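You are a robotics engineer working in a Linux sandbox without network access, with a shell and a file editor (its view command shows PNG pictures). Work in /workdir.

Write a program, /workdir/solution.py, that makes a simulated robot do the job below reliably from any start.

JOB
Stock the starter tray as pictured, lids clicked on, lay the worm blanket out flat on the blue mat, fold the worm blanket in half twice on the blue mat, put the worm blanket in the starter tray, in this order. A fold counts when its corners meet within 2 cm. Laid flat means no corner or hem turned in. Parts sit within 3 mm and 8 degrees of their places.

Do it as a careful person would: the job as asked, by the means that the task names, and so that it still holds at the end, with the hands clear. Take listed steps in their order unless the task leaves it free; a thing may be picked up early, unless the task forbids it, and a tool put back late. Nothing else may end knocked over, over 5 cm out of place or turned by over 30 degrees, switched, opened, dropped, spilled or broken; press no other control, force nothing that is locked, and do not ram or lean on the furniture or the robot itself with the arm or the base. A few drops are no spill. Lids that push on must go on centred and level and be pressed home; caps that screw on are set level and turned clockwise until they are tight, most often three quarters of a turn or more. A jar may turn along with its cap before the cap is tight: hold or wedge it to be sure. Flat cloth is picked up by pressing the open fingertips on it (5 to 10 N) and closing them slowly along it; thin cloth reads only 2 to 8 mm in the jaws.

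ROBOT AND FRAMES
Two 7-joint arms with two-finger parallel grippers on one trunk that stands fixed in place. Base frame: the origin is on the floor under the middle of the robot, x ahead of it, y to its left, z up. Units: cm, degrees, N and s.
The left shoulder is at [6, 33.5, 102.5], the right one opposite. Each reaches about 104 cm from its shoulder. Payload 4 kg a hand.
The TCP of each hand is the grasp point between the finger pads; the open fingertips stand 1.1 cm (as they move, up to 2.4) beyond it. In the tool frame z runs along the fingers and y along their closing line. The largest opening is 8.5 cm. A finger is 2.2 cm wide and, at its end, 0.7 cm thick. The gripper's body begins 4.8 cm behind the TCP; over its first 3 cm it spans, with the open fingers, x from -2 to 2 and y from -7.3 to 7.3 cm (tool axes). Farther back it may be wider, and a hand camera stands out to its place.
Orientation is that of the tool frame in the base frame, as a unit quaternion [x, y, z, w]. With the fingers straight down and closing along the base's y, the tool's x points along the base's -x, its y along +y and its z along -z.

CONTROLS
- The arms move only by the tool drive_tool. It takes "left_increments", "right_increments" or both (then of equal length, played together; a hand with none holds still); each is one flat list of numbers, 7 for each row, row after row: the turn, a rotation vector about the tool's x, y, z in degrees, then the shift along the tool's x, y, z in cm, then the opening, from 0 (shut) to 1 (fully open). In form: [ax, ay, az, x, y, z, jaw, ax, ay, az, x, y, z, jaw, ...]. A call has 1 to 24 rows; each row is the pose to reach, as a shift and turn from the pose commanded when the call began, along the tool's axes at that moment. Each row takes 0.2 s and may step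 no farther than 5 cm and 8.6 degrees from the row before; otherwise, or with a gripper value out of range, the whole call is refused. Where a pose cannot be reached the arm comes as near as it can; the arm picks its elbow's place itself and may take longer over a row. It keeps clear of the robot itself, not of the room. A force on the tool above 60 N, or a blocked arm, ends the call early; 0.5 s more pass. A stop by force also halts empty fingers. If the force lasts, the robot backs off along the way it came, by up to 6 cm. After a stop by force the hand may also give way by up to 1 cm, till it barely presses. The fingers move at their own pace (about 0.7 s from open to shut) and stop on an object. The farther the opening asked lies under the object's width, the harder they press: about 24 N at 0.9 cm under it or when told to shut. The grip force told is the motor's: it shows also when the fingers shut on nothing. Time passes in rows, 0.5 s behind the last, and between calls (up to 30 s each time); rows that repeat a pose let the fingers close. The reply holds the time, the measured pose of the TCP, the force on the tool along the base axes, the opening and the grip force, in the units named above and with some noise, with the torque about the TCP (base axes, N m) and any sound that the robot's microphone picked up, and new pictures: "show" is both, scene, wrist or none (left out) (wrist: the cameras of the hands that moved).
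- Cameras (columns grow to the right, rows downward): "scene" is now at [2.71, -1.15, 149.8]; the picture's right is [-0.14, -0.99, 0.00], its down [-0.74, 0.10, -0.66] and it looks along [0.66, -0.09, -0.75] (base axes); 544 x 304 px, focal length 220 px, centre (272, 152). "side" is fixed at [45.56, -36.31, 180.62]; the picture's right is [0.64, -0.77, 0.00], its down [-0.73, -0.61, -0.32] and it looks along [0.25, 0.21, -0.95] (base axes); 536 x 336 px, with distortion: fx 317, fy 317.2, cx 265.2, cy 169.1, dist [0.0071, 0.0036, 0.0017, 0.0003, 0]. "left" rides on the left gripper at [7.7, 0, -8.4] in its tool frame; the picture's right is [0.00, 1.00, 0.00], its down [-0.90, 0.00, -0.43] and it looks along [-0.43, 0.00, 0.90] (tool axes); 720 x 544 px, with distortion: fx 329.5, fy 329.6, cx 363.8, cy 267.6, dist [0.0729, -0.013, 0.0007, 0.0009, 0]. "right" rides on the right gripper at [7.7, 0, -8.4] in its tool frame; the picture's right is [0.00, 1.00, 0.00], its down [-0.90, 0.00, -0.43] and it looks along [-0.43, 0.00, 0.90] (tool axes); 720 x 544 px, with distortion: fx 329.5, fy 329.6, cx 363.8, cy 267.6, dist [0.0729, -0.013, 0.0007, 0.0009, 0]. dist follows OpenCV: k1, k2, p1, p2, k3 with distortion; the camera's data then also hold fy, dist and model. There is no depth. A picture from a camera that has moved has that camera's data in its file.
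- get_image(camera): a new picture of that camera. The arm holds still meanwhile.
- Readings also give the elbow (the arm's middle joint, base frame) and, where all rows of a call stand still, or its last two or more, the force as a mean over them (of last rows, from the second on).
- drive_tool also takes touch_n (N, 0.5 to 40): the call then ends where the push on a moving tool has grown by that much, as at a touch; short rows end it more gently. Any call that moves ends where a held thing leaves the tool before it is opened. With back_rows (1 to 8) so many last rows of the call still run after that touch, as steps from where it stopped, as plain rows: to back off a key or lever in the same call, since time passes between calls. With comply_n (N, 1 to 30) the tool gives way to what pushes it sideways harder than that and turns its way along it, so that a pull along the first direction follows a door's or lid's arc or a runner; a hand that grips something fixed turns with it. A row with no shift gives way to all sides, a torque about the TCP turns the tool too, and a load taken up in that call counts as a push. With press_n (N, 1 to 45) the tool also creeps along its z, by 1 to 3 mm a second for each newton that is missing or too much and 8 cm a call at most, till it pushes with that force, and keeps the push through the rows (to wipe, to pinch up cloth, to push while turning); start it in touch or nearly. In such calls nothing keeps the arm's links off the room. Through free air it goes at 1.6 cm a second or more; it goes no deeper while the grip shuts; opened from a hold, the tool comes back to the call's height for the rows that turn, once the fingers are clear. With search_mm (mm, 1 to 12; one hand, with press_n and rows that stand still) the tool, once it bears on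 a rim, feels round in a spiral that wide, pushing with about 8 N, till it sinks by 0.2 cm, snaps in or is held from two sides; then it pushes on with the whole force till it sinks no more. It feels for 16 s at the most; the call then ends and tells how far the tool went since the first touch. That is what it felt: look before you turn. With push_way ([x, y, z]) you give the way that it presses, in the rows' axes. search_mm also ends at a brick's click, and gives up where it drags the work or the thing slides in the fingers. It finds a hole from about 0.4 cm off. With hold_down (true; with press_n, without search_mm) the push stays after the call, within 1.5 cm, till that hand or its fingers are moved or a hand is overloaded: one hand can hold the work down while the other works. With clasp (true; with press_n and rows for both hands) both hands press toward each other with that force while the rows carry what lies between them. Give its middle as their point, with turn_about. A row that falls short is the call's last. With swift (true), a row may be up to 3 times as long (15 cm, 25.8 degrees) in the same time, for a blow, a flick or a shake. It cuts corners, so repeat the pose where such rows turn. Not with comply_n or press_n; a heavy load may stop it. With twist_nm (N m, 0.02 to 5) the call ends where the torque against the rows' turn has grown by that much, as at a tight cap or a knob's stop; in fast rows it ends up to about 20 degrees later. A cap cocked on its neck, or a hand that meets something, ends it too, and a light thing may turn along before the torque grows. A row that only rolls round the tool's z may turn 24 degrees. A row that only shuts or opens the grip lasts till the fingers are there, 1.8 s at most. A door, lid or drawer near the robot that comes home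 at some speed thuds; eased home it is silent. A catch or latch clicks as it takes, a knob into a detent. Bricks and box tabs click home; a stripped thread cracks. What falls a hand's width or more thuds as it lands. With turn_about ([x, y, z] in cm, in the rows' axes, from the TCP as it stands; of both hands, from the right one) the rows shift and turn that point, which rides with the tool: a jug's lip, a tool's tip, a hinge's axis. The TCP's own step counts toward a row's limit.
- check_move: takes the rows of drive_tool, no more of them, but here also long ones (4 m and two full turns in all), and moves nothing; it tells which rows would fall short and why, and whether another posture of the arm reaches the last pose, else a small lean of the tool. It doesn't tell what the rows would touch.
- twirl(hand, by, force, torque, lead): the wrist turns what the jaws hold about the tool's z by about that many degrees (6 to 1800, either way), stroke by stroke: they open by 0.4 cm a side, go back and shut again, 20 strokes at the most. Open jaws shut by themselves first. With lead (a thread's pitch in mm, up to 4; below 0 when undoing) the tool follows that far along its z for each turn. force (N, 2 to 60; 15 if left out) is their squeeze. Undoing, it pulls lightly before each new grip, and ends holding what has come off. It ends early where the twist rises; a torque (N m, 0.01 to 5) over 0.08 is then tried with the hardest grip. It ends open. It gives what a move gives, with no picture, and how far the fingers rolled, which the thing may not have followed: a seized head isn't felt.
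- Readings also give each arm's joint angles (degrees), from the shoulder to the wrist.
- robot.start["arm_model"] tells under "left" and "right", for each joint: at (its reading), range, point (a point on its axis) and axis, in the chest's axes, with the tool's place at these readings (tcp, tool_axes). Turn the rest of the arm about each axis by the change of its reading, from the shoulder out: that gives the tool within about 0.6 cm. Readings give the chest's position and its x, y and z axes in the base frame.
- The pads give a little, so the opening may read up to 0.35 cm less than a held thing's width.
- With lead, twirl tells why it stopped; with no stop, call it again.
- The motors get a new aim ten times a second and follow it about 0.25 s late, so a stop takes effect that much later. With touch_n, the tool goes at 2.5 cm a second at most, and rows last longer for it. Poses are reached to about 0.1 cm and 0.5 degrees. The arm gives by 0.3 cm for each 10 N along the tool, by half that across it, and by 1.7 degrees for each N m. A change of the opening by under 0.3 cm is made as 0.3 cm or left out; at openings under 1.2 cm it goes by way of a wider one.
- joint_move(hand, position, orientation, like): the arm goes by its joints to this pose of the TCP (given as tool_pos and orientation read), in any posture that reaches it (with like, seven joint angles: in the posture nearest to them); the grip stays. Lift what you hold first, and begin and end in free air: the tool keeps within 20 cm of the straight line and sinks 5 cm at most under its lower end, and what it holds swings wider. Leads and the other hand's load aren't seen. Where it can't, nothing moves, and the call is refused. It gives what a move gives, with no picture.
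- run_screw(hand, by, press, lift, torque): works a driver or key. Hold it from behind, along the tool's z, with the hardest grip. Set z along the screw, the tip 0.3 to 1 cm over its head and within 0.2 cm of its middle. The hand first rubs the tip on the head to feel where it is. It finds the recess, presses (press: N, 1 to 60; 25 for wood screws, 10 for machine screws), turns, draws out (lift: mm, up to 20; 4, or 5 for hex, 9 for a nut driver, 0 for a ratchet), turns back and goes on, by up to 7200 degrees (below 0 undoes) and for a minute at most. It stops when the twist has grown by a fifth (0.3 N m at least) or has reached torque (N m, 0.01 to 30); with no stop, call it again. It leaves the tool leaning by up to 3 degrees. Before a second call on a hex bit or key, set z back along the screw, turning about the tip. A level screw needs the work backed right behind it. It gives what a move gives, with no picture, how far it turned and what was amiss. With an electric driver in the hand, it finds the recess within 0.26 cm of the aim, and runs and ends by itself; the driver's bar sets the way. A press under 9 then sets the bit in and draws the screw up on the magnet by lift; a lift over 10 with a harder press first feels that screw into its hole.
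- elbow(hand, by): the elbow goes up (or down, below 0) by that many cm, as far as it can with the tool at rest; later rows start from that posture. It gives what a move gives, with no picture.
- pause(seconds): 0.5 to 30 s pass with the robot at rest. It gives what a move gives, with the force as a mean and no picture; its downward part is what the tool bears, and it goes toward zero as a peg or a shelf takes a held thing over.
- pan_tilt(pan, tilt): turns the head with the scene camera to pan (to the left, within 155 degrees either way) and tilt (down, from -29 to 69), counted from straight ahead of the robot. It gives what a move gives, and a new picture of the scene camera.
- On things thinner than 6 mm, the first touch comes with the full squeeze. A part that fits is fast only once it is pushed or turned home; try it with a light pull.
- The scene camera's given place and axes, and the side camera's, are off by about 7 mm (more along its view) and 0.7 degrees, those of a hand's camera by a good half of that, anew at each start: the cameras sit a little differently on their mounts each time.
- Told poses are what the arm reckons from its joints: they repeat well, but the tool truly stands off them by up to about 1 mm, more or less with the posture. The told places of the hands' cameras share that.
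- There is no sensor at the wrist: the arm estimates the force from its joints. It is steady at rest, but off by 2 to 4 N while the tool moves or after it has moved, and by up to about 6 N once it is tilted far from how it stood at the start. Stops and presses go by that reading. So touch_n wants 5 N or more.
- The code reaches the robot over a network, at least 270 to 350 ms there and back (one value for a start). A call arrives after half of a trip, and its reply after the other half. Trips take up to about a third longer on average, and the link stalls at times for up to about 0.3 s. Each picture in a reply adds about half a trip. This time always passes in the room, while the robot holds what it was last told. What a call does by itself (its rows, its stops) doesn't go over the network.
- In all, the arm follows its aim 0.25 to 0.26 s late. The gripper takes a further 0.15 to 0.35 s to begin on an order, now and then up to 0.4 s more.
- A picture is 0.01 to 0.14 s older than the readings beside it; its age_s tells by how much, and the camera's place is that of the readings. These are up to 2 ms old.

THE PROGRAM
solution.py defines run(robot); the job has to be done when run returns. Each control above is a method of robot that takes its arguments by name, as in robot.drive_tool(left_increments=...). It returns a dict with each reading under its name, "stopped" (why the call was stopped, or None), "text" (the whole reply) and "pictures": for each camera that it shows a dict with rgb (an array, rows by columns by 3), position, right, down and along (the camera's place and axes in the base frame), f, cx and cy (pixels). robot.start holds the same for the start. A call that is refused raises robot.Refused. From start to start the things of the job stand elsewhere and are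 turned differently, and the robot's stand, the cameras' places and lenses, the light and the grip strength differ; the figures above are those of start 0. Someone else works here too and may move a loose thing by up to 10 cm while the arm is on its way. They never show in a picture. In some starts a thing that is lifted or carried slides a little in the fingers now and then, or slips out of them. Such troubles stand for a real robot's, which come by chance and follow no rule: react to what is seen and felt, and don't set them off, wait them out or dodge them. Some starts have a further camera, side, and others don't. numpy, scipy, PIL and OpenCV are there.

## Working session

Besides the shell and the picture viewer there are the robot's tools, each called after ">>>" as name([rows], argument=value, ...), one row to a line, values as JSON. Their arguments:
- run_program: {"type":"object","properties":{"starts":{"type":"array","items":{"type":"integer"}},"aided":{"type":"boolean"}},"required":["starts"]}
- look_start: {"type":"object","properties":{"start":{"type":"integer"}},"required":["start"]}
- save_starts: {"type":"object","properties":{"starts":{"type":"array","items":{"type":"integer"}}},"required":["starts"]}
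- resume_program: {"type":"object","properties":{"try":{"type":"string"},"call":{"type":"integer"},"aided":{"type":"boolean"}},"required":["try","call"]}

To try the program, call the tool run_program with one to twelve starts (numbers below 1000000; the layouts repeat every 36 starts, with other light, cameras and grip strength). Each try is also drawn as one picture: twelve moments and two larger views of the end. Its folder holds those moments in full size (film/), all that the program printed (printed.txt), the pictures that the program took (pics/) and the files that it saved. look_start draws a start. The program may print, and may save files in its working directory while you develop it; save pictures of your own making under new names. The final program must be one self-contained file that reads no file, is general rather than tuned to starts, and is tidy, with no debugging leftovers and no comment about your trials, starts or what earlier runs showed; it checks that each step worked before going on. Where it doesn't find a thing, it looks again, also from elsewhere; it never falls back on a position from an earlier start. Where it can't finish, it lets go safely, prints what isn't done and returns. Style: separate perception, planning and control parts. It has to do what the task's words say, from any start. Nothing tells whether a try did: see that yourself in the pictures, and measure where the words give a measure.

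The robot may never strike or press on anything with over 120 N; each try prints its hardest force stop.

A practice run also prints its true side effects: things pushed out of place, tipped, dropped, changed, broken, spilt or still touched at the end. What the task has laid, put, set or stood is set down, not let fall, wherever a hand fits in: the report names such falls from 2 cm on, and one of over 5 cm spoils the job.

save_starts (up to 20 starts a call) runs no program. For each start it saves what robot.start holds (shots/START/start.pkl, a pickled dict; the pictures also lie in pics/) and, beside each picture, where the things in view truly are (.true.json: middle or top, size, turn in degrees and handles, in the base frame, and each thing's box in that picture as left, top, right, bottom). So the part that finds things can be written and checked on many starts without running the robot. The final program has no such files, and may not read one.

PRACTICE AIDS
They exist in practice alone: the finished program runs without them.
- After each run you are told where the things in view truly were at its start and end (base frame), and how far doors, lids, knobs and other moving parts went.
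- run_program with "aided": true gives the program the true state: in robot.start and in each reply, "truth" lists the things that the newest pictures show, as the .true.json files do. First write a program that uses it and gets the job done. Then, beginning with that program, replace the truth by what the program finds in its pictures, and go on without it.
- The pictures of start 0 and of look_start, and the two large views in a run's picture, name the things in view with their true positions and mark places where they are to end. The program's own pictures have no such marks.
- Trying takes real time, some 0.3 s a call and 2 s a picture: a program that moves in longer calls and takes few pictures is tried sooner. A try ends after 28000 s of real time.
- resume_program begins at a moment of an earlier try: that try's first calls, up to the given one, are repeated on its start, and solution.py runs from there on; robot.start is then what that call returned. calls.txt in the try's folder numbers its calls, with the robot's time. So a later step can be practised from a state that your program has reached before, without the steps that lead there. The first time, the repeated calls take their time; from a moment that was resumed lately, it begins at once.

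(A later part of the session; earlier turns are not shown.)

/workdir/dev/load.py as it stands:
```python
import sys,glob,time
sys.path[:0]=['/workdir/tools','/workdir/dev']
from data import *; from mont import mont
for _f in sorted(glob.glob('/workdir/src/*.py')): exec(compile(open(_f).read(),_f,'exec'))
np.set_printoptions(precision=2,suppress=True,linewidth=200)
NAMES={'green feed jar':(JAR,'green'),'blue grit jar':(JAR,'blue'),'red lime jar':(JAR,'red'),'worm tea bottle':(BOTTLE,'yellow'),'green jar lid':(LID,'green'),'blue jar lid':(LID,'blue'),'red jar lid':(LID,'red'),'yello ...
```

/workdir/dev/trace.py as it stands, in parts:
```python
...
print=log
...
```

```bash
cd /workdir; cat src/60_stock.py; cat dev/trace.py dev/build.sh; cat exp/all.py; cat /tmp/ed.py
```

```text
# ======================================================================== the job: stocking the tray

TABLE_NEAR = 74.0                   # about; the true height is measured
WORK_AREA = (49, 92, -52, 30)       # x0, x1, y0, y1 of the table top within the right hand's reach


def attempt(step, tries, recover=lambda: None):
    """Run a step until it goes through without trouble."""
    for left in reversed(range(tries)):
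        try:
            return step()
        except Trouble as trouble:
            print("trouble:", trouble)
            recover()
            if not left:
                raise


class Stocker:
    """Puts the containers in their rings and the lids on them, with the right hand."""

    TRAY_VIEWS = (((66, -28, 104), 0, 20), ((66, -40, 100), 0, 25), ((66, -10, 104), 20, 25))
    CONTAINER_VIEWS = (((68, -28, 97), 0, 0), ((65, -38, 98), -30, 0), ((64, -8, 98), 30, 8),
                       ((46, -25, 100), 0, 28), ((50, -2, 100), 30, 30), ((62, -30, 104), 0, 40))
    LID_VIEWS = (((56, -28, 100), 0, 20), ((58, -6, 102), 20, 25), ((70, -30, 102), 0, 25)) + CONTAINER_VIEWS

    def __init__(self, arms):
        self.arms = arms
        self.table = TABLE_NEAR
        self.rings = {}
        self.filled = {colour: 0 for colour in KIT}     # parts in place at each ring
        self.tried = set()

    def view_from(self, tcp, yaw, pitch, jaw=None):
        self.arms.go("right", tcp, hand_axes(yaw, pitch), jaw)
        return self.arms.look("right")

    def find_tray(self):
        """Find the rings, and by them the table's height and the seat of the right camera."""
        for spot in self.TRAY_VIEWS:
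            views = [self.view_from(*spot, FULL_OPEN)]
            rings = find_rings(views[0], self.table + TRAY_FLOOR, WORK_AREA)
            if rings is None:
                continue
            middle = np.mean(list(rings.values()), axis=0)
            for shift, yaw, pitch in (((-2, 1, 15), 0, 20), ((-5, -4, 15), 55, 20), ((-5, 5, 15), -55, 25), ((-5, 3, 19), 0, 42)):
                views.append(self.view_from(middle + shift, yaw, pitch))
            seated = seat_camera(views, rings)
            if seated:
                self.arms.mount["right"], self.rings = seated
                self.table = self.rings["red"][2] - TRAY_FLOOR
                return
        raise Trouble("the tray's rings were not found")

    def follow_tray(self):
        """Find the tray again, by its rings and by what stands in them."""
        for spot in self.TRAY_VIEWS:
            view, seen = self.view_from(*spot, FULL_OPEN), {}
            for colour, ring in self.rings.items():
                level = self.filled[colour] - 1
                shape, up = (KIT[colour][level], seat_height(colour, level)) if level >= 0 else (RING, 0)
                foot, score = sweep(view, shape, colour, ring[2] + up, np.repeat(ring[:2], 2) + [-11, 11, -11, 11])
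                if score > 0.15:
                    seen[colour] = foot - up * UP
            rings = refit(self.rings, seen)
            if rings:
                self.rings = rings
                return
        raise Trouble("the tray was not found again")

    def seated_parts(self):
        return [(ring, 2.0, KIT[colour][0].height + 0.6) for colour, ring in self.rings.items() if self.filled[colour]]

    def find_parts(self, colour, level):
        """Foot of the wanted loose part, and the other loose parts of its kind as obstacles."""
        loose = [c for c in KIT if self.filled[c] == level]
        found = {}
        for count, spot in enumerate(self.LID_VIEWS if level else self.CONTAINER_VIEWS):
            view = self.view_from(*spot, FULL_OPEN)
            for c in loose:
                foot, score = sweep(view, KIT[c][level], c, self.table, WORK_AREA)
                if score > max((0.33, 0.5)[level], found.get(c, (None, 0))[1]):
                    found[c] = foot, score
            if colour in found and (len(found) == len(loose) or count >= 3):
                others = [(found[c][0], KIT[c][level].radius, KIT[c][level].height) for c in found if c != colour]
                return found[colour][0], others
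        raise Trouble(f"the {colour} {KIT[colour][level].name} was not found")

    def take(self, colour, level):
        """Grip the part. Returns the grip, the part's foot and the obstacles about it."""
        arms, shape = self.arms, KIT[colour][level]
        foot, others = self.find_parts(colour, level)
        obstacles = others + self.seated_parts() + posts(self.rings, self.table)
        grip = plan_grip(shape, foot, self.rings[colour], obstacles)
        hover = grip.tcp(foot) + max(shape.height - grip.offset[2] + 4.0, 4.0) * UP
        arms.move({"right": [(xyz(hover, self.table + 16), grip.axes, grip.opening), (hover, None, None)]})
        foot, seen = pin_down(arms.look("right"), shape, foot)
        if seen < 0.45:
            raise Trouble(f"the {colour} {shape.name} is no longer where it was seen")
        arms.go("right", xyz(grip.tcp(foot), hover[2]))
        if arms.go("right", grip.tcp(foot), step=0.5, touch_n=8):
            if arms.tcp("right")[2] > grip.tcp(foot)[2] + 0.5:
                raise Trouble("the fingers met something on their way down")
            arms.rise(["right"], 0.5)
        arms.go("right", jaw=2 * shape.radius - 1.1, hold=2)
        self.check_held(shape)
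        held, seen = pin_down(arms.look("right"), shape, foot, 0.4)
        return grip, held if seen > 0.35 else foot, obstacles

    def holds(self, shape):
        return abs(self.arms.width("right") - 2 * shape.radius + 0.1) < 0.4

    def check_held(self, shape):
        if not self.holds(shape):
            raise Trouble(f"the {shape.name} is not in the fingers")

    def sight_seat(self, view, colour, level):
        """Foot of the empty ring, or of the container in it; the tray may have shifted."""
        shape = (RING, KIT[colour][0])[level]
        guess = self.rings[colour]
        if not level:
            guess, score = best_of(lambda p: match(view, RING, colour, p), box(guess, (2, 2, 0), 0.15))
        foot, seen = pin_down(view, shape, guess, (0.2, 1.0)[level])
        if seen < 0.45 or (not level and score < 0.3):
            return None
        self.rings = {c: ring + foot - self.rings[colour] for c, ring in self.rings.items()}
        return foot

    def bring(self, colour, level):
        """Bring one part to its place and leave it there; failing that, set it back."""
        arms, shape = self.arms, KIT[colour][level]
        grip, foot, obstacles = self.take(colour, level)
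        in_hand = arms.axes("right").T @ (foot - arms.tcp("right"))
        upright = turn(UP, -grip.yaw) @ arms.axes("right")
        seat_up, rim_up = seat_height(colour, level), (RING.height, LID_DEPTH)[level]
        seat = self.rings[colour] + seat_up * UP
        high = carry_height(foot, seat + [-4, 0, 0], obstacles + [(seat, 2.0, rim_up + 1)])
        try:
            for _ in range(4):
                arms.rise(["right"], high - (arms.tcp("right") + arms.axes("right") @ in_hand)[2], step=2.5)
                arms.go("right", xyz(self.rings[colour] + [-4, 0, 0], high) - upright @ in_hand, upright, step=2.5)
                self.check_held(shape)
                view = arms.look("right")
                base = self.sight_seat(view, colour, level)
                held = sag(view, shape, arms.tcp("right") + arms.axes("right") @ in_hand)
                in_hand = arms.axes("right").T @ (held - arms.tcp("right"))
                if base is not None and self.seat_part(base + seat_up * UP - upright @ in_hand, rim_up, level):
                    return self.let_go(shape)
            raise Trouble(f"the {colour} {shape.name} would not go home")
        except Trouble:
            if self.holds(shape):
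                self.set_back(grip, foot, high, in_hand)
            raise

    def seat_part(self, home, rim_up, level):
        """Lower the held part till the TCP is at home; a lid is also pressed on. Tells whether it got there."""
        arms, snaps = self.arms, self.arms.snaps

        def short():
            return arms.tcp("right")[2] - home[2]

        arms.move({"right": [(xyz(home, arms.tcp("right")[2]), None, None), (home + (rim_up + 0.7) * UP, None, None)]},
                  step=2.5, hold=1)
        arms.go("right", home - 0.7 * UP, step=0.4, touch_n=7)
        if short() > 0.45:
            arms.press_down(["right"], 8, 4)
        if short() > 0.55:
            arms.press_down(["right"], 10, 3, search_mm=4)
        if level and short() < 0.7:
            arms.press_down(["right"], 24, 6)
            arms.press_down(["right"], 2, 6)
        return short() < 0.55 or arms.snaps > snaps

    def let_go(self, shape):
        self.arms.go("right", jaw=2 * shape.radius + 1.0, hold=2)
        self.arms.rise(["right"], 7, step=2)

    def set_back(self, grip, foot, high, in_hand):
        """Put the held part down where it came from."""
        arms = self.arms
        down = foot - grip.axes @ in_hand
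        over = down + (high - foot[2]) * UP
        arms.move({"right": [(xyz(arms.tcp("right"), over[2]), None, None), (over, grip.axes, None),
                             (down + 1.5 * UP, None, None)]}, step=2.5)
        arms.go("right", down - 0.3 * UP, step=0.4, touch_n=6)
        arms.go("right", jaw=grip.opening, hold=2)

    def seen_in_place(self, colour, level):
        """Look from the side whether the part stands at its place."""
        shape, place = KIT[colour][level], self.rings[colour] + seat_height(colour, level) * UP
        height = max(place[2] + shape.height + 5.5, self.table + 13)
        for shift, yaw in (((-4, 9), -20), ((-12, 3), 0)):
            view = self.view_from(xyz(place[:2] + shift, height), yaw, 25, FULL_OPEN)
            foot, seen = pin_down(view, shape, place)
            if seen > 0.4 and dist(foot, place) < 0.9 and paint_score(view, shape, colour, foot) > 0.25:
                self.rings[colour] = xyz(foot, self.rings[colour][2])
                return True
        return False

    def click_lid(self, colour):
        """Push a lid that lies on its container home with the shut fingertips."""
        arms, snaps = self.arms, self.arms.snaps
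        top = self.rings[colour] + (seat_height(colour, 1) + KIT[colour][1].height) * UP
        arms.move({"right": [toe_pose("right", top + up * UP, 0, 10, 0) for up in (7, 1.2)]}, step=2.5, hold=2)
        arms.press_down(["right"], 32, 12)
        arms.press_down(["right"], 4, 6)
        proud = arms.toe("right")[2] - top[2]
        arms.rise(["right"], 6)
        if arms.snaps == snaps and proud > 0.15:
            raise Trouble(f"the {colour} lid did not click on")

    def install(self, colour, level):
        snaps, tried = self.arms.snaps, (colour, level) in self.tried
        self.tried.add((colour, level))
        if tried:
            self.follow_tray()
        if not (tried and self.seen_in_place(colour, level)):
            self.bring(colour, level)
            if not self.seen_in_place(colour, level):
                raise Trouble(f"the {colour} {KIT[colour][level].name} is not seen in its place")
        if level and self.arms.snaps == snaps:
            self.click_lid(colour)
        self.filled[colour] = level + 1

    def back_off(self):
        """After trouble: open the fingers and lift the hand clear."""
        self.arms.go("right", jaw=max(self.arms.jaw["right"], self.arms.width("right") + 1.0), hold=2)
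        self.arms.go("right", xyz(self.arms.tcp("right"), max(self.arms.tcp("right")[2], self.table + 16)), step=3)

    def stock(self):
        attempt(self.find_tray, 2, self.back_off)
        for level in (0, 1):
            for colour in sorted(KIT, key=lambda c: -self.rings[c][0]):
                attempt(lambda: self.install(colour, level), 6, self.back_off)

# ---------------- DEV TRACE
import builtins,sys,pickle,time as _time
np.set_printoptions(precision=2,suppress=True,linewidth=220)
_L=open('log.txt','w')
def log(*a): builtins.print(*a,file=_L,flush=True)
print=log
def _who():
    f=sys._getframe(2); o=[]
    while f and len(o)<3:
        n=f.f_code.co_name
        if n not in('_drive','move','go','look','<lambda>','attempt','rise','view_from','press_down','grip','call','shift','slide','wrapped','step','remaining_steps','<dictcomp>','<listcomp>'): o.append(f'{n}:{f.f_lineno}' if not o else n)
        if n=='run': break
        f=f.f_back
    return '<'.join(o)
LIMIT=4600
_run=run
def truth(rep,name='worm blanket'):
    for t in rep.get('truth',[]):
        if t['name']==name: return t
class Trace:
    def __init__(s,r): s.r=r; s.start=r.start; s.Refused=r.Refused; s.n=0; s.t0=_time.time(); s.last=r.start; s.arms=None; s.truth=r.start
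    def __getattr__(s,name):
        def call(**kw):
            if _time.time()-s.t0>LIMIT: raise SystemError('out of time')
            s.n+=1; rep=getattr(s.r,name)(**kw); who=_who()
            if name=='check_move':
                log(f'{s.n} CHECK {who}',rep['text'][:200].replace('\n',' / ')); return rep
            if rep.get('truth'): s.truth=rep
            b=truth(rep); bs=''
            if b and (b['own_corners'],b['lies_open'])!=s.__dict__.get('b'): s.b=(b['own_corners'],b['lies_open']); bs=f" | B {b['own_corners']} open {b['lies_open']} top {b['top_z']}"
            if name=='get_image':
                log(f'{s.n} PIC {who} {kw["camera"]}'+bs)
                pickle.dump(dict(who=who,cam=kw['camera'],truth=rep.get('truth'),mount=s.arms and s.arms.mount),open('meta%03d.pkl'%s.n,'wb'))
                return rep
            s.last=rep; hs=[h for h in HANDS if h+'_increments' in kw or kw.get('hand')==h]
            o=' '.join(f"{h[0]}{np.array(rep[h+'_tool_pos'])} F{np.round(rep[h+'_wrist_force']).astype(int)} w{rep[h+'_gripper_width']} g{rep[h+'_grip_force']:.0f}" for h in hs)
            opt={k:v for k,v in kw.items() if k in('touch_n','press_n','search_mm','swift')}
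            extra=[l for l in rep['text'].split('\n') if not l.startswith(('t:','left_','right_','chest','head','stopped','left joints','right joints'))]
            log(f"{s.n} t{rep['t']:.0f}/{_time.time()-s.t0:.0f} {who} {opt or ''} {o}",('STOP '+rep['stopped'][:110].split(';')[0]) if rep['stopped'] else '',('TEXT '+' / '.join(extra)[:260]) if extra else '',bs)
            if name=='drive_tool' and not rep['stopped'] and 'press_n' not in kw:
                for h in hs:
                    R=Rotation.from_quat(s.prev[h+'_orientation']).as_matrix() if 'prev' in s.__dict__ else None
                    if R is not None:
                        e=dist(np.array(s.prev[h+'_tool_pos'])+R@kw[h+'_increments'][-4:-1],rep[h+'_tool_pos'])
                        if e>0.7: log('   SHORT',h,round(e,1),rep[h+'_joint angles'])
            s.prev=rep
            return rep
        return call
def which(robot):
    K=[(52.85,12.69),(44.82,10.34),(51.49,17.3),(43.72,14.29),(43.27,15.67),(53.64,8.77),(44.62,11.04),(50.53,20.01),(53.75,8.04),(45.02,9.46),(43.84,13.92),(52.65,13.62)]
    return int(np.argmin(np.linalg.norm(np.array(K)-robot.start['left_tool_pos'][:2],axis=1)))
def note(arms,tag):
    b=truth(arms.robot.truth)
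    if not b: return log('TRUE',tag,'none')
    c=np.array(b['own_corners']); e=[dist(c[i],c[j]) for i,j in((0,1),(1,2),(2,3),(3,0),(0,2),(1,3))]
    log('TRUE',tag,b['own_corners'],'open',b['lies_open'],'top',b['top_z'],'dist',np.round(e,1).tolist())
    return c
def begin(robot):
    t=Trace(robot); a=Arms(t); t.arms=a; return a

def watch(cls,name,before=None,after=None):
    f=getattr(cls,name)
    def wrapped(s,*a,**k):
        if before: before(s,*a,**k)
        r=f(s,*a,**k)
        if after: after(s,r,*a,**k)
        return r
    setattr(cls,name,wrapped)
def _desc(o):
    if o is None: return 'none'
    sh=Sheet(o); r=lambda x:np.round(x,1).tolist()
    return f"cover {area(o.points)/LONG/SHORT:.2f} sides {r(dist(sh.places,np.roll(sh.places,-1,0)))} skew {np.ptp(dist(sh.places[:2],sh.places[2:])):.1f} bulge {r([o.bulge(sh.corners[k-1],sh.corners[k]) for k in range(4)])} flaw {r([c.flaw for c in sh.corners])} mis {r([sh.misfit(*z) for z in (FLAT,HALVED,QUARTERED)])} at {r(o.centre)} {sh.angle:.0f}"
def _p(p): return f"{p.hand[0]} {p.kind} {np.round(p.place,1)} in {heading(p.inward):.0f} d{p.depth} yaw {wrap(p.yaw):.0f} op{p.opening}"
def _t(s): return f"t{s.arms.state['t']:.0f}"
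def _toes(s): return ' '.join(f"{h[0]}{np.round(s.arms.toe(h),1)} w{s.arms.width(h)}" for h in HANDS)
watch(Arms,'__init__',after=lambda s,r,robot:setattr(robot,'arms',s))
watch(Stocker,'stock',after=lambda s,r:log('@ STOCKED',_t(s),s.filled))
watch(ClothHands,'find_mat',after=lambda s,r:log('@ MAT',s.mat,s.arms.mount,s.stocker.rings,s.stocker.table))
for _n in('survey','survey_bay'): watch(ClothHands,_n,after=lambda s,r,n=_n:(note(s.arms,n),log('@ SEEN',_t(s),_desc(r))))
watch(ClothHands,'aim',before=lambda s,P:log('@ aim',' | '.join(map(_p,P.values()))))
watch(ClothHands,'close_on',before=lambda s,P:log('@ close',' | '.join(str(np.round(p.place,1)) for p in P.values())),after=lambda s,r,P:(log('@ held',_toes(s)),note(s.arms,'pinched')))
watch(ClothHands,'tauten',after=lambda s,r,*a:log('@ taut %.1f'%s.held_bar().span,_toes(s),[np.round(s.arms.state[h+'_wrist_force']) for h in HANDS]))
watch(ClothHands,'lay',after=lambda s,r,*a:(note(s.arms,'laid'),log('@ laid',_toes(s))))
watch(Folder,'show_tail',after=lambda s,r,h:(log('@ TAIL',h,np.round(r[0].place,1),'flaw %.1f length %.1f'%(r[0].flaw,r[1]),_toes(s)),note(s.arms,'tail')))
for _n in('open_up','spread','wipe','fold_across','fold_again','pack','back_off'): watch(Folder,_n,before=lambda s,*a,n=_n:log('@',n.upper(),_t(s),'call',s.arms.robot.n,*((a[1],) if n=='spread' else ([np.round(v[1],1) for v in a[0].values()] if n=='wipe' else ()))))
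watch(BlanketFinder,'upper_hems',after=lambda s,r,*a:log('@ upper',[(np.round(a.place).tolist(),np.round(b.place).tolist(),round(300/d)) for a,b,d in r]))
watch(BlanketFinder,'edge',after=lambda s,r,v,p,i:log('@ edge',np.round(p,2),'->',r))
watch(Folder,'__init__',after=lambda s,r,a,st:setattr(a.robot,'folder',s))
watch(BlanketFinder,'breadth',after=lambda s,r,*a:log('@ breadth %.1f'%r))

def run(robot):
    import traceback
    try: main(robot)
    except Exception: log(traceback.format_exc()); builtins.print('CRASH',traceback.format_exc().strip().split('\n')[-1])
#!/bin/bash
# dev build: all source parts, the trace, and an experiment
cd /workdir; cat src/*.py dev/trace.py "$@" > solution.py; python -c "import ast;ast.parse(open('solution.py').read())"
def main(robot):
    stock=Stocker.stock
    def tolerant(s):
        try: stock(s)
        except Trouble as e: log('@ STOCK GAVE UP',e,s.filled)
    Stocker.stock=tolerant
    t=Trace(robot); _run(t); note(t.arms,'END')
def sub(f,a,b,n=1):
    f='/workdir/'+f; s=open(f).read(); assert s.count(a)>=1,(f,a); open(f,'w').write(s.replace(a,b,n))
def between(f,a,b,new):
    f='/workdir/'+f; s=open(f).read(); i=s.index(a); j=s.index(b,i) if b else len(s); open(f,'w').write(s[:i]+new+s[j:])
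C='src/30_cloth.py';P='src/45_plan_cloth.py';B='src/70_blanket.py';K='src/50_control.py';S='src/60_stock.py'
```

```bash
cd /workdir; cat exp/g0.py exp/g4.py exp/v25.py; cat tools/common.py tools/seq.py tools/f1.py; ls; ls tries | tail -30
```

```text
array=np.array
def restore(robot):
    a=begin(robot); st=Stocker(a); f=Folder(a,st)
    f.mat=Mat(array([71.45,9.49]),array([17.94,21.43]),0.135,74.09)
    a.mount={'left':array([0.11,-0.54,-0.41,0.06,-0.02,-0.65]),'right':array([0.22,-0.22,0.5,-0.45,0.14,0.37])}
    st.rings={'green':array([85.87,-42.78,74.24]),'blue':array([80.77,-42.73,74.24]),'red':array([75.7,-42.71,74.24]),'yellow':array([70.48,-42.72,74.24])}; st.table=73.89
    st.filled={c:2 for c in st.rings}; a.rest('right'); a.look('right')
    return a,st,f
def TC(a): return np.array(truth(a.robot.truth)['own_corners'])
def drag(f,strokes,force=7,look=True):
    a=f.arms; z=f.mat.z
    pose=lambda h,up:toe_pose(h,xyz(strokes[h][0],z+up),radial(h,strokes[h][0]),15,jaw=0)
    log('@ DRAG',force,{h:(np.round(p,1).tolist(),np.round(d,1).tolist()) for h,(p,d) in strokes.items()})
    a.move({h:[pose(h,up) for up in (12,4)] for h in strokes})
    if look: [a.look(h,True) for h in strokes]
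    a.move({h:[pose(h,1.3)] for h in strokes},step=1.2)
    a.press_down(strokes,force+1,8); note(a,'pressed')
    a.slide({h:d for h,(p,d) in strokes.items()},force,step=0.4,hold=1); note(a,'dragged'); log('@ toes',_toes(f))
    a.rise(strokes,11,step=2.5); note(a,'freed')
def side_pinches(left,right,bite=2.0,op=3.8):
    across=unit(left-right)
    return {h:Pinch(h,'edge',p,-SIDE[h]*across,bite-op/2,heading(across)-90,0,op,shift=op/2-0.3,roll=3,aside=-1.1*SIDE[h]) for h,p in zip(HANDS,(left,right))}
def pics(a): [a.look(h,True) for h in HANDS]
def side_fold(f,offset=0,pitch=35,bite=2.0):
    a=f.arms; sh=Sheet(f.survey()); o=np.array([offset,0])
    P=side_pinches(sh.left+o,sh.right+o,bite); f.aim(P); f.touch_down(P,7); f.close_on(P); pics(a)
    L=replace(plan_second_laying(f.mat,f.held_bar()),pitches=(pitch,pitch)); f.lay(L); pics(a)
    a.shift({h:xyz((0,SIDE[h]*1.0),0.3) for h in HANDS},jaw=3.0,least_rows=5,hold=1); note(a,'opened'); a.rise(HANDS,11,step=2.5); note(a,'released'); pics(a)
def side_pack(f,bite=2.2):
    a=f.arms; sh=Sheet(f.survey()); fw=unit(sh.far-sh.near)
    P=side_pinches(sh.near_left.place+1.6*fw,sh.near_right.place+1.6*fw,bite,4.2); f.aim(P); f.touch_down(P,7); f.close_on(P); pics(a)
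    L=plan_packing(f.stocker.rings,f.held_bar()); L=replace(L,pitches=(35,35),end=replace(L.end,middle=L.end.middle+[0.5,0.8,0])); f.lay(L); pics(a)
    a.shift({h:xyz((0,0),0.3) for h in HANDS},jaw=2.2,least_rows=5,hold=1); note(a,'opened'); a.rise(HANDS,13,step=2.5); note(a,'released'); f.survey_bay()
def crease_grip(f,bite,op,rolls,ins=(0.7,1.4),pitch=26):
    a=f.arms; sh=Sheet(f.survey()); across=unit(sh.near_left.place-sh.near_right.place); fw=-square(across)
    log('@ GRIP',bite,op,rolls,ins)
    P={h:Pinch(h,'edge',c.place-2.2*SIDE[h]*across,fw,bite-op/2,heading(-SIDE[h]*across),pitch,op,shift=op/2-0.3,roll=r,aside=(2.2-i)*SIDE[h]) for h,c,r,i in zip(HANDS,(sh.near_left,sh.near_right),rolls,ins)}
    a.move(f.approach(P))
    for h,p in P.items():
        v=a.look(h,True); p.place=f.finder.edge(v,p.place,fw); inw=-SIDE[h]*across
        p.place=p.place+(((f.finder.edge(v,p.place+2*fw-2.2*inw,inw)-p.place)@inw)+2.2)*inw
    f.touch_down(P)
    a.slide({h:p.shift*p.inward for h,p in P.items()},PRESS,jaw=0,least_rows=8,hold=4); a.rise(P,0.9,hold=3); log('@ held',_toes(f)); note(a,'pinched'); pics(a)
def main(robot):
    a,st,f=restore(robot); A=np.array
    f.fold_again()
    for V in ((2.0,3.2,(9,14)),(2.6,3.8,(9,14)),(1.6,3.0,(14,18))):
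        crease_grip(f,*V); L=plan_second_laying(f.mat,f.held_bar()); f.lay(L); f.let_go(HANDS,-1.2*L.back)
    crease_grip(f,2.0,3.2,(9,14))
    L=plan_packing(st.rings,f.held_bar()); f.lay(L); f.let_go(HANDS,-1.2*L.back); f.survey_bay()
import random
def main(robot):
    global corner_pinches
    rng=random.Random(int(100*robot.start["left_tool_pos"][0])); V={}
    stock=Stocker.stock
    def tolerant(s):
        try: stock(s)
        except Trouble as e: log('@ STOCK GAVE UP',e,s.filled)
    Stocker.stock=tolerant
    plain=corner_pinches
    def varied(hand,corner,clean=False):
        P=plain(hand,corner,clean)
        if clean:
            P[0]={'N1':P[0],'N0':replace(P[0],depth=0.4,pitch=0,opening=5.4,shift=1.3),'N2':replace(P[0],depth=1.6,pitch=20,opening=4.2)}[V['near']]
            P[1]=replace(P[1],depth=V['far'])
        return P
    corner_pinches=varied
    choose,spread,unpinch,close_on=Folder.choose_hem,Folder.spread,Folder.unpinch,Folder.close_on
    def choose_hem(s,o):
        V.update(near=rng.choice(['N1','N1','N2','N0']),far=rng.choice([1.9,1.6]),rel=rng.choice(['R1','R1','R0']),first=rng.choice(['free','free','held']))
        return choose(s,o)
    def spread2(s,P,body):
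        log('@ VAR',V); s.unpinch=(lambda h:unpinch(s,h)) if V['rel']=='R1' else s.let_go
        try: spread(s,P,body)
        finally: del s.unpinch
        if V['first']=='held': s.wipes=[-w for w in s.wipes]
    def close2(s,P):
        if sys._getframe(1).f_code.co_name=='take_both_hems': s.arms.look('left',True); log('@ rocked',_toes(s))
        close_on(s,P)
    Folder.choose_hem,Folder.spread,Folder.close_on=choose_hem,spread2,close2
    t=Trace(robot); _run(t); note(t.arms,'END')
    while t.folder.done==4 and 'mock' not in __import__('os').getcwd():
        t.folder.done=t.folder.openings=0; t.folder.work(); log('done'); note(t.arms,'END')
import sys; sys.argv=['x']
exec(open('/workdir/tools/show.py').read().split("if __name__")[0])
from numpy import array
def scene(run,s):
    l=[x for x in open(f'/workdir/runs/{run}_start{s}/log.txt').read().replace('\n       ',' ').split('\n') if x.startswith('@ MAT')][0]
    l=l.replace('np.float64','')
    mat=eval(re.search(r'Mat\(.*?z=[^)]*\)+',l).group(0)); rings=eval(re.search(r"\} (\{.*\})",l).group(1))
    return mat,rings
def view(m): return View(picture(m['file']),m['mount'].get(m['cam']))
import sys,re
run=sys.argv[1]
for s in sys.argv[2].split(','):
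    out=[]
    for l in open(f'/workdir/runs/{run}_start{s}/log.txt'):
        if l.startswith('TRUE survey'):
            m=re.search(r'open ([\d.]+)',l); out.append(m.group(1)[1:] if m.group(1)[0]=='0' else '1.0')
        elif l.startswith('@ TAIL'):
            m=re.search(r'length ([\d.]+)',l); out.append('t%d'%float(m.group(1)))
        elif l.startswith('@ taut'):
            out.append('T'+l.split()[2][:2])
        elif re.match(r'@ (OPEN_UP|SPREAD|WIPE|FOLD_ACROSS|FOLD_AGAIN|PACK|STOCKED)',l):
            w=l.split(); out.append('|'+w[1][:6]+('(%s,c%s)'%(w[2],w[4]) if w[1]!='STOCKED' else w[2]))
        elif l.startswith('trouble') and out:
            out.append('!'+l[9:].strip().replace('the blanket','B').replace(' ','_')[:24])
    print(s,' '.join(out)); print()
import re,sys,glob,numpy as np
np.set_printoptions(precision=1,suppress=True,linewidth=220)
def tr(l): return np.array(eval(re.search(r'\[\[.*?\]\]',l).group(0)))
def toes(l): return [np.array([float(x) for x in m.split()]) for m in re.findall(r'[lr]\[([^\]]*)\]',l)]
for f in sorted(glob.glob(f'runs/{sys.argv[1]}_start*/log.txt')):
    L=[l for l in open(f) if l.startswith(('@','TRUE','trouble'))]
    for i,l in enumerate(L):
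        if l.startswith('@ FOLD_ACROSS'):
            S=L[i+1:i+22]
            try:
                c0=tr([x for x in S if x.startswith('TRUE survey')][0]); c1=tr([x for x in S if x.startswith('TRUE pinched')][0]); c2=tr([x for x in S if x.startswith('TRUE survey')][1])
                tl,trr=toes([x for x in S if x.startswith('@ held')][0]); ws=re.findall(r'w([\d.]+)',[x for x in S if x.startswith('@ held')][0])
            except Exception as e: continue
            o=[np.argmax(c0[:,:2]@d) for d in((1,1),(1,-1),(-1,1),(-1,-1))]  # FL FR NL NR
            c0,c1,c2=c0[o],c1[o],c2[o]
            d=lambda a,b:np.linalg.norm(a[:2]-b[:2])
            a0=[d(c0[0],tl)-d(c0[1],tl),d(c0[2],trr)-d(c0[3],trr)]; a1=[d(c1[0],tl)-d(c1[1],tl),d(c1[2],trr)-d(c1[3],trr)]
            print(f[10:16],'hems',np.array([d(c0[0],c0[1]),d(c0[2],c0[3]),d(c0[0],c0[2]),d(c0[1],c0[3])]),'L-R before',np.array(a0),'pinched',np.array(a1),'w',ws,'| L-R after: far',(c2[0]-c2[1]),'near',(c2[2]-c2[3]), 'z0',c0[:,2]-74.3)
dev
exp
old
pics
runs
shots
solution.py
src
start0
tools
vls: cannot access 'tries': No such file or directory
```

```bash
cd /workdir; cat tools/show.py; cat /tmp/halves.py; ls runs | tail -22; python - <<'E'
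import pickle
m=pickle.load(open('/workdir/runs/025_start23/'+sorted([f for f in __import__('os').listdir('/workdir/runs/025_start23') if f.startswith('meta')])[-3],'rb'))
for t in m['truth']:
    if 'blanket' in t['name']: print(t)
E
```

```text
# show.py run start pattern first count cols scale [crop] -> v/a.png ; marks true blanket corners
exec(open('/workdir/dev/load.py').read())
import re
def marked(m,crop=None):
    d=picture(m['file']); v=View(d,(m['mount'] or {}).get(m['cam'])); im=d['rgb'][:,:,::-1].copy()
    im=np.clip(im.astype(float)*min(2.0,200/np.percentile(im,95)),0,255).astype(np.uint8)
    b=m['T'].get('worm blanket')
    if b:
        for i,c in enumerate(b['own_corners']):
            u=v.project(np.array(c)).astype(int); cv2.circle(im,tuple(u),3,(0,0,255),-1); cv2.putText(im,str(i),tuple(u+[4,-4]),0,0.6,(0,255,0),2)
    return im if crop is None else im[crop[2]:crop[3],crop[0]:crop[1]]
def pick(run,s,pat): return [m for m in shots(f'{run}_start{s}') if re.search(pat,m['who']+' '+m['cam'])]
if __name__=='__main__':
    run,ss,pat,sl,cols,scale=sys.argv[1:7]; crop=[int(x) for x in sys.argv[7].split(',')] if len(sys.argv)>7 else None
    ims=[];lab=[]
    for s in ss.split(','):
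        ms=pick(run,s,pat); ms=eval(f'ms[{sl}]') if ':' in sl else [ms[int(i)] for i in sl.split(',') if -len(ms)<=int(i)<len(ms)]
        for m in ms: ims.append(marked(m,crop)); lab.append(f"s{s} #{m['n']} {m['cam'][0]} {m['who'].split('<')[0]}")
    cv2.imwrite('v/a.png',mont(ims,int(cols),float(scale),lab))
exec(open('/tmp/common.py').read())
ims=[];lab=[]
for s in (12,13,14,15,16,17,18,20,21,22,23):
    seen=[]
    for m in pick('025',s,'expect<fold_again'):
        if seen and m['n']-seen[-1]<40: continue
        seen.append(m['n'])
        v=view(m); b=np.array(m['T']['worm blanket']['own_corners']); c=np.array([68.3,7.5])
        P=chart_places(c-(16.5,13),c+(16.5,10))[::-1,::-1]
        g=np.log(v.sample(v.rgb,v.project(xyz(P,74.6))).mean(-1)+.01).astype(np.float32)
        im=np.clip(128+900*(cv2.GaussianBlur(g,(0,0),0.8)-cv2.GaussianBlur(g,(0,0),3)),0,255).astype(np.uint8); im=np.dstack([im]*3)
        for q in b:
            cv2.circle(im,(int((c[1]+10-q[1])/CELL),int((c[0]+16.5-q[0])/CELL)),2,(0,0,255) if q[2]>74.45 else (0,200,0),-1)
        ims.append(im); lab.append(f"s{s} #{m['n']}")
cv2.imwrite('v/a.png',mont(ims,6,1.25,lab))
024_start4
024_start5
024_start6
024_start7
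024_start8
024_start9
025_start12
025_start13
025_start14
025_start15
025_start16
025_start17
025_start18
025_start19
025_start20
025_start21
025_start22
025_start23
026_start23
027_start23
028_start23
029_start23
{'name': 'worm blanket', 'centre': [69.3, 8.2, 74.4], 'corners': [[83.2, 26.6, 74.6], [55.8, 26.0, 74.5], [55.7, -9.9, 75.4], [82.5, -8.9, 75.2]], 'top_z': 75.7, 'own_corners': [[55.7, -9.9, 75.4], [56.8, 25.7, 75.2], [83.2, 26.6, 74.6], [82.3, -8.0, 74.3]], 'lies_open': 0.99}
```

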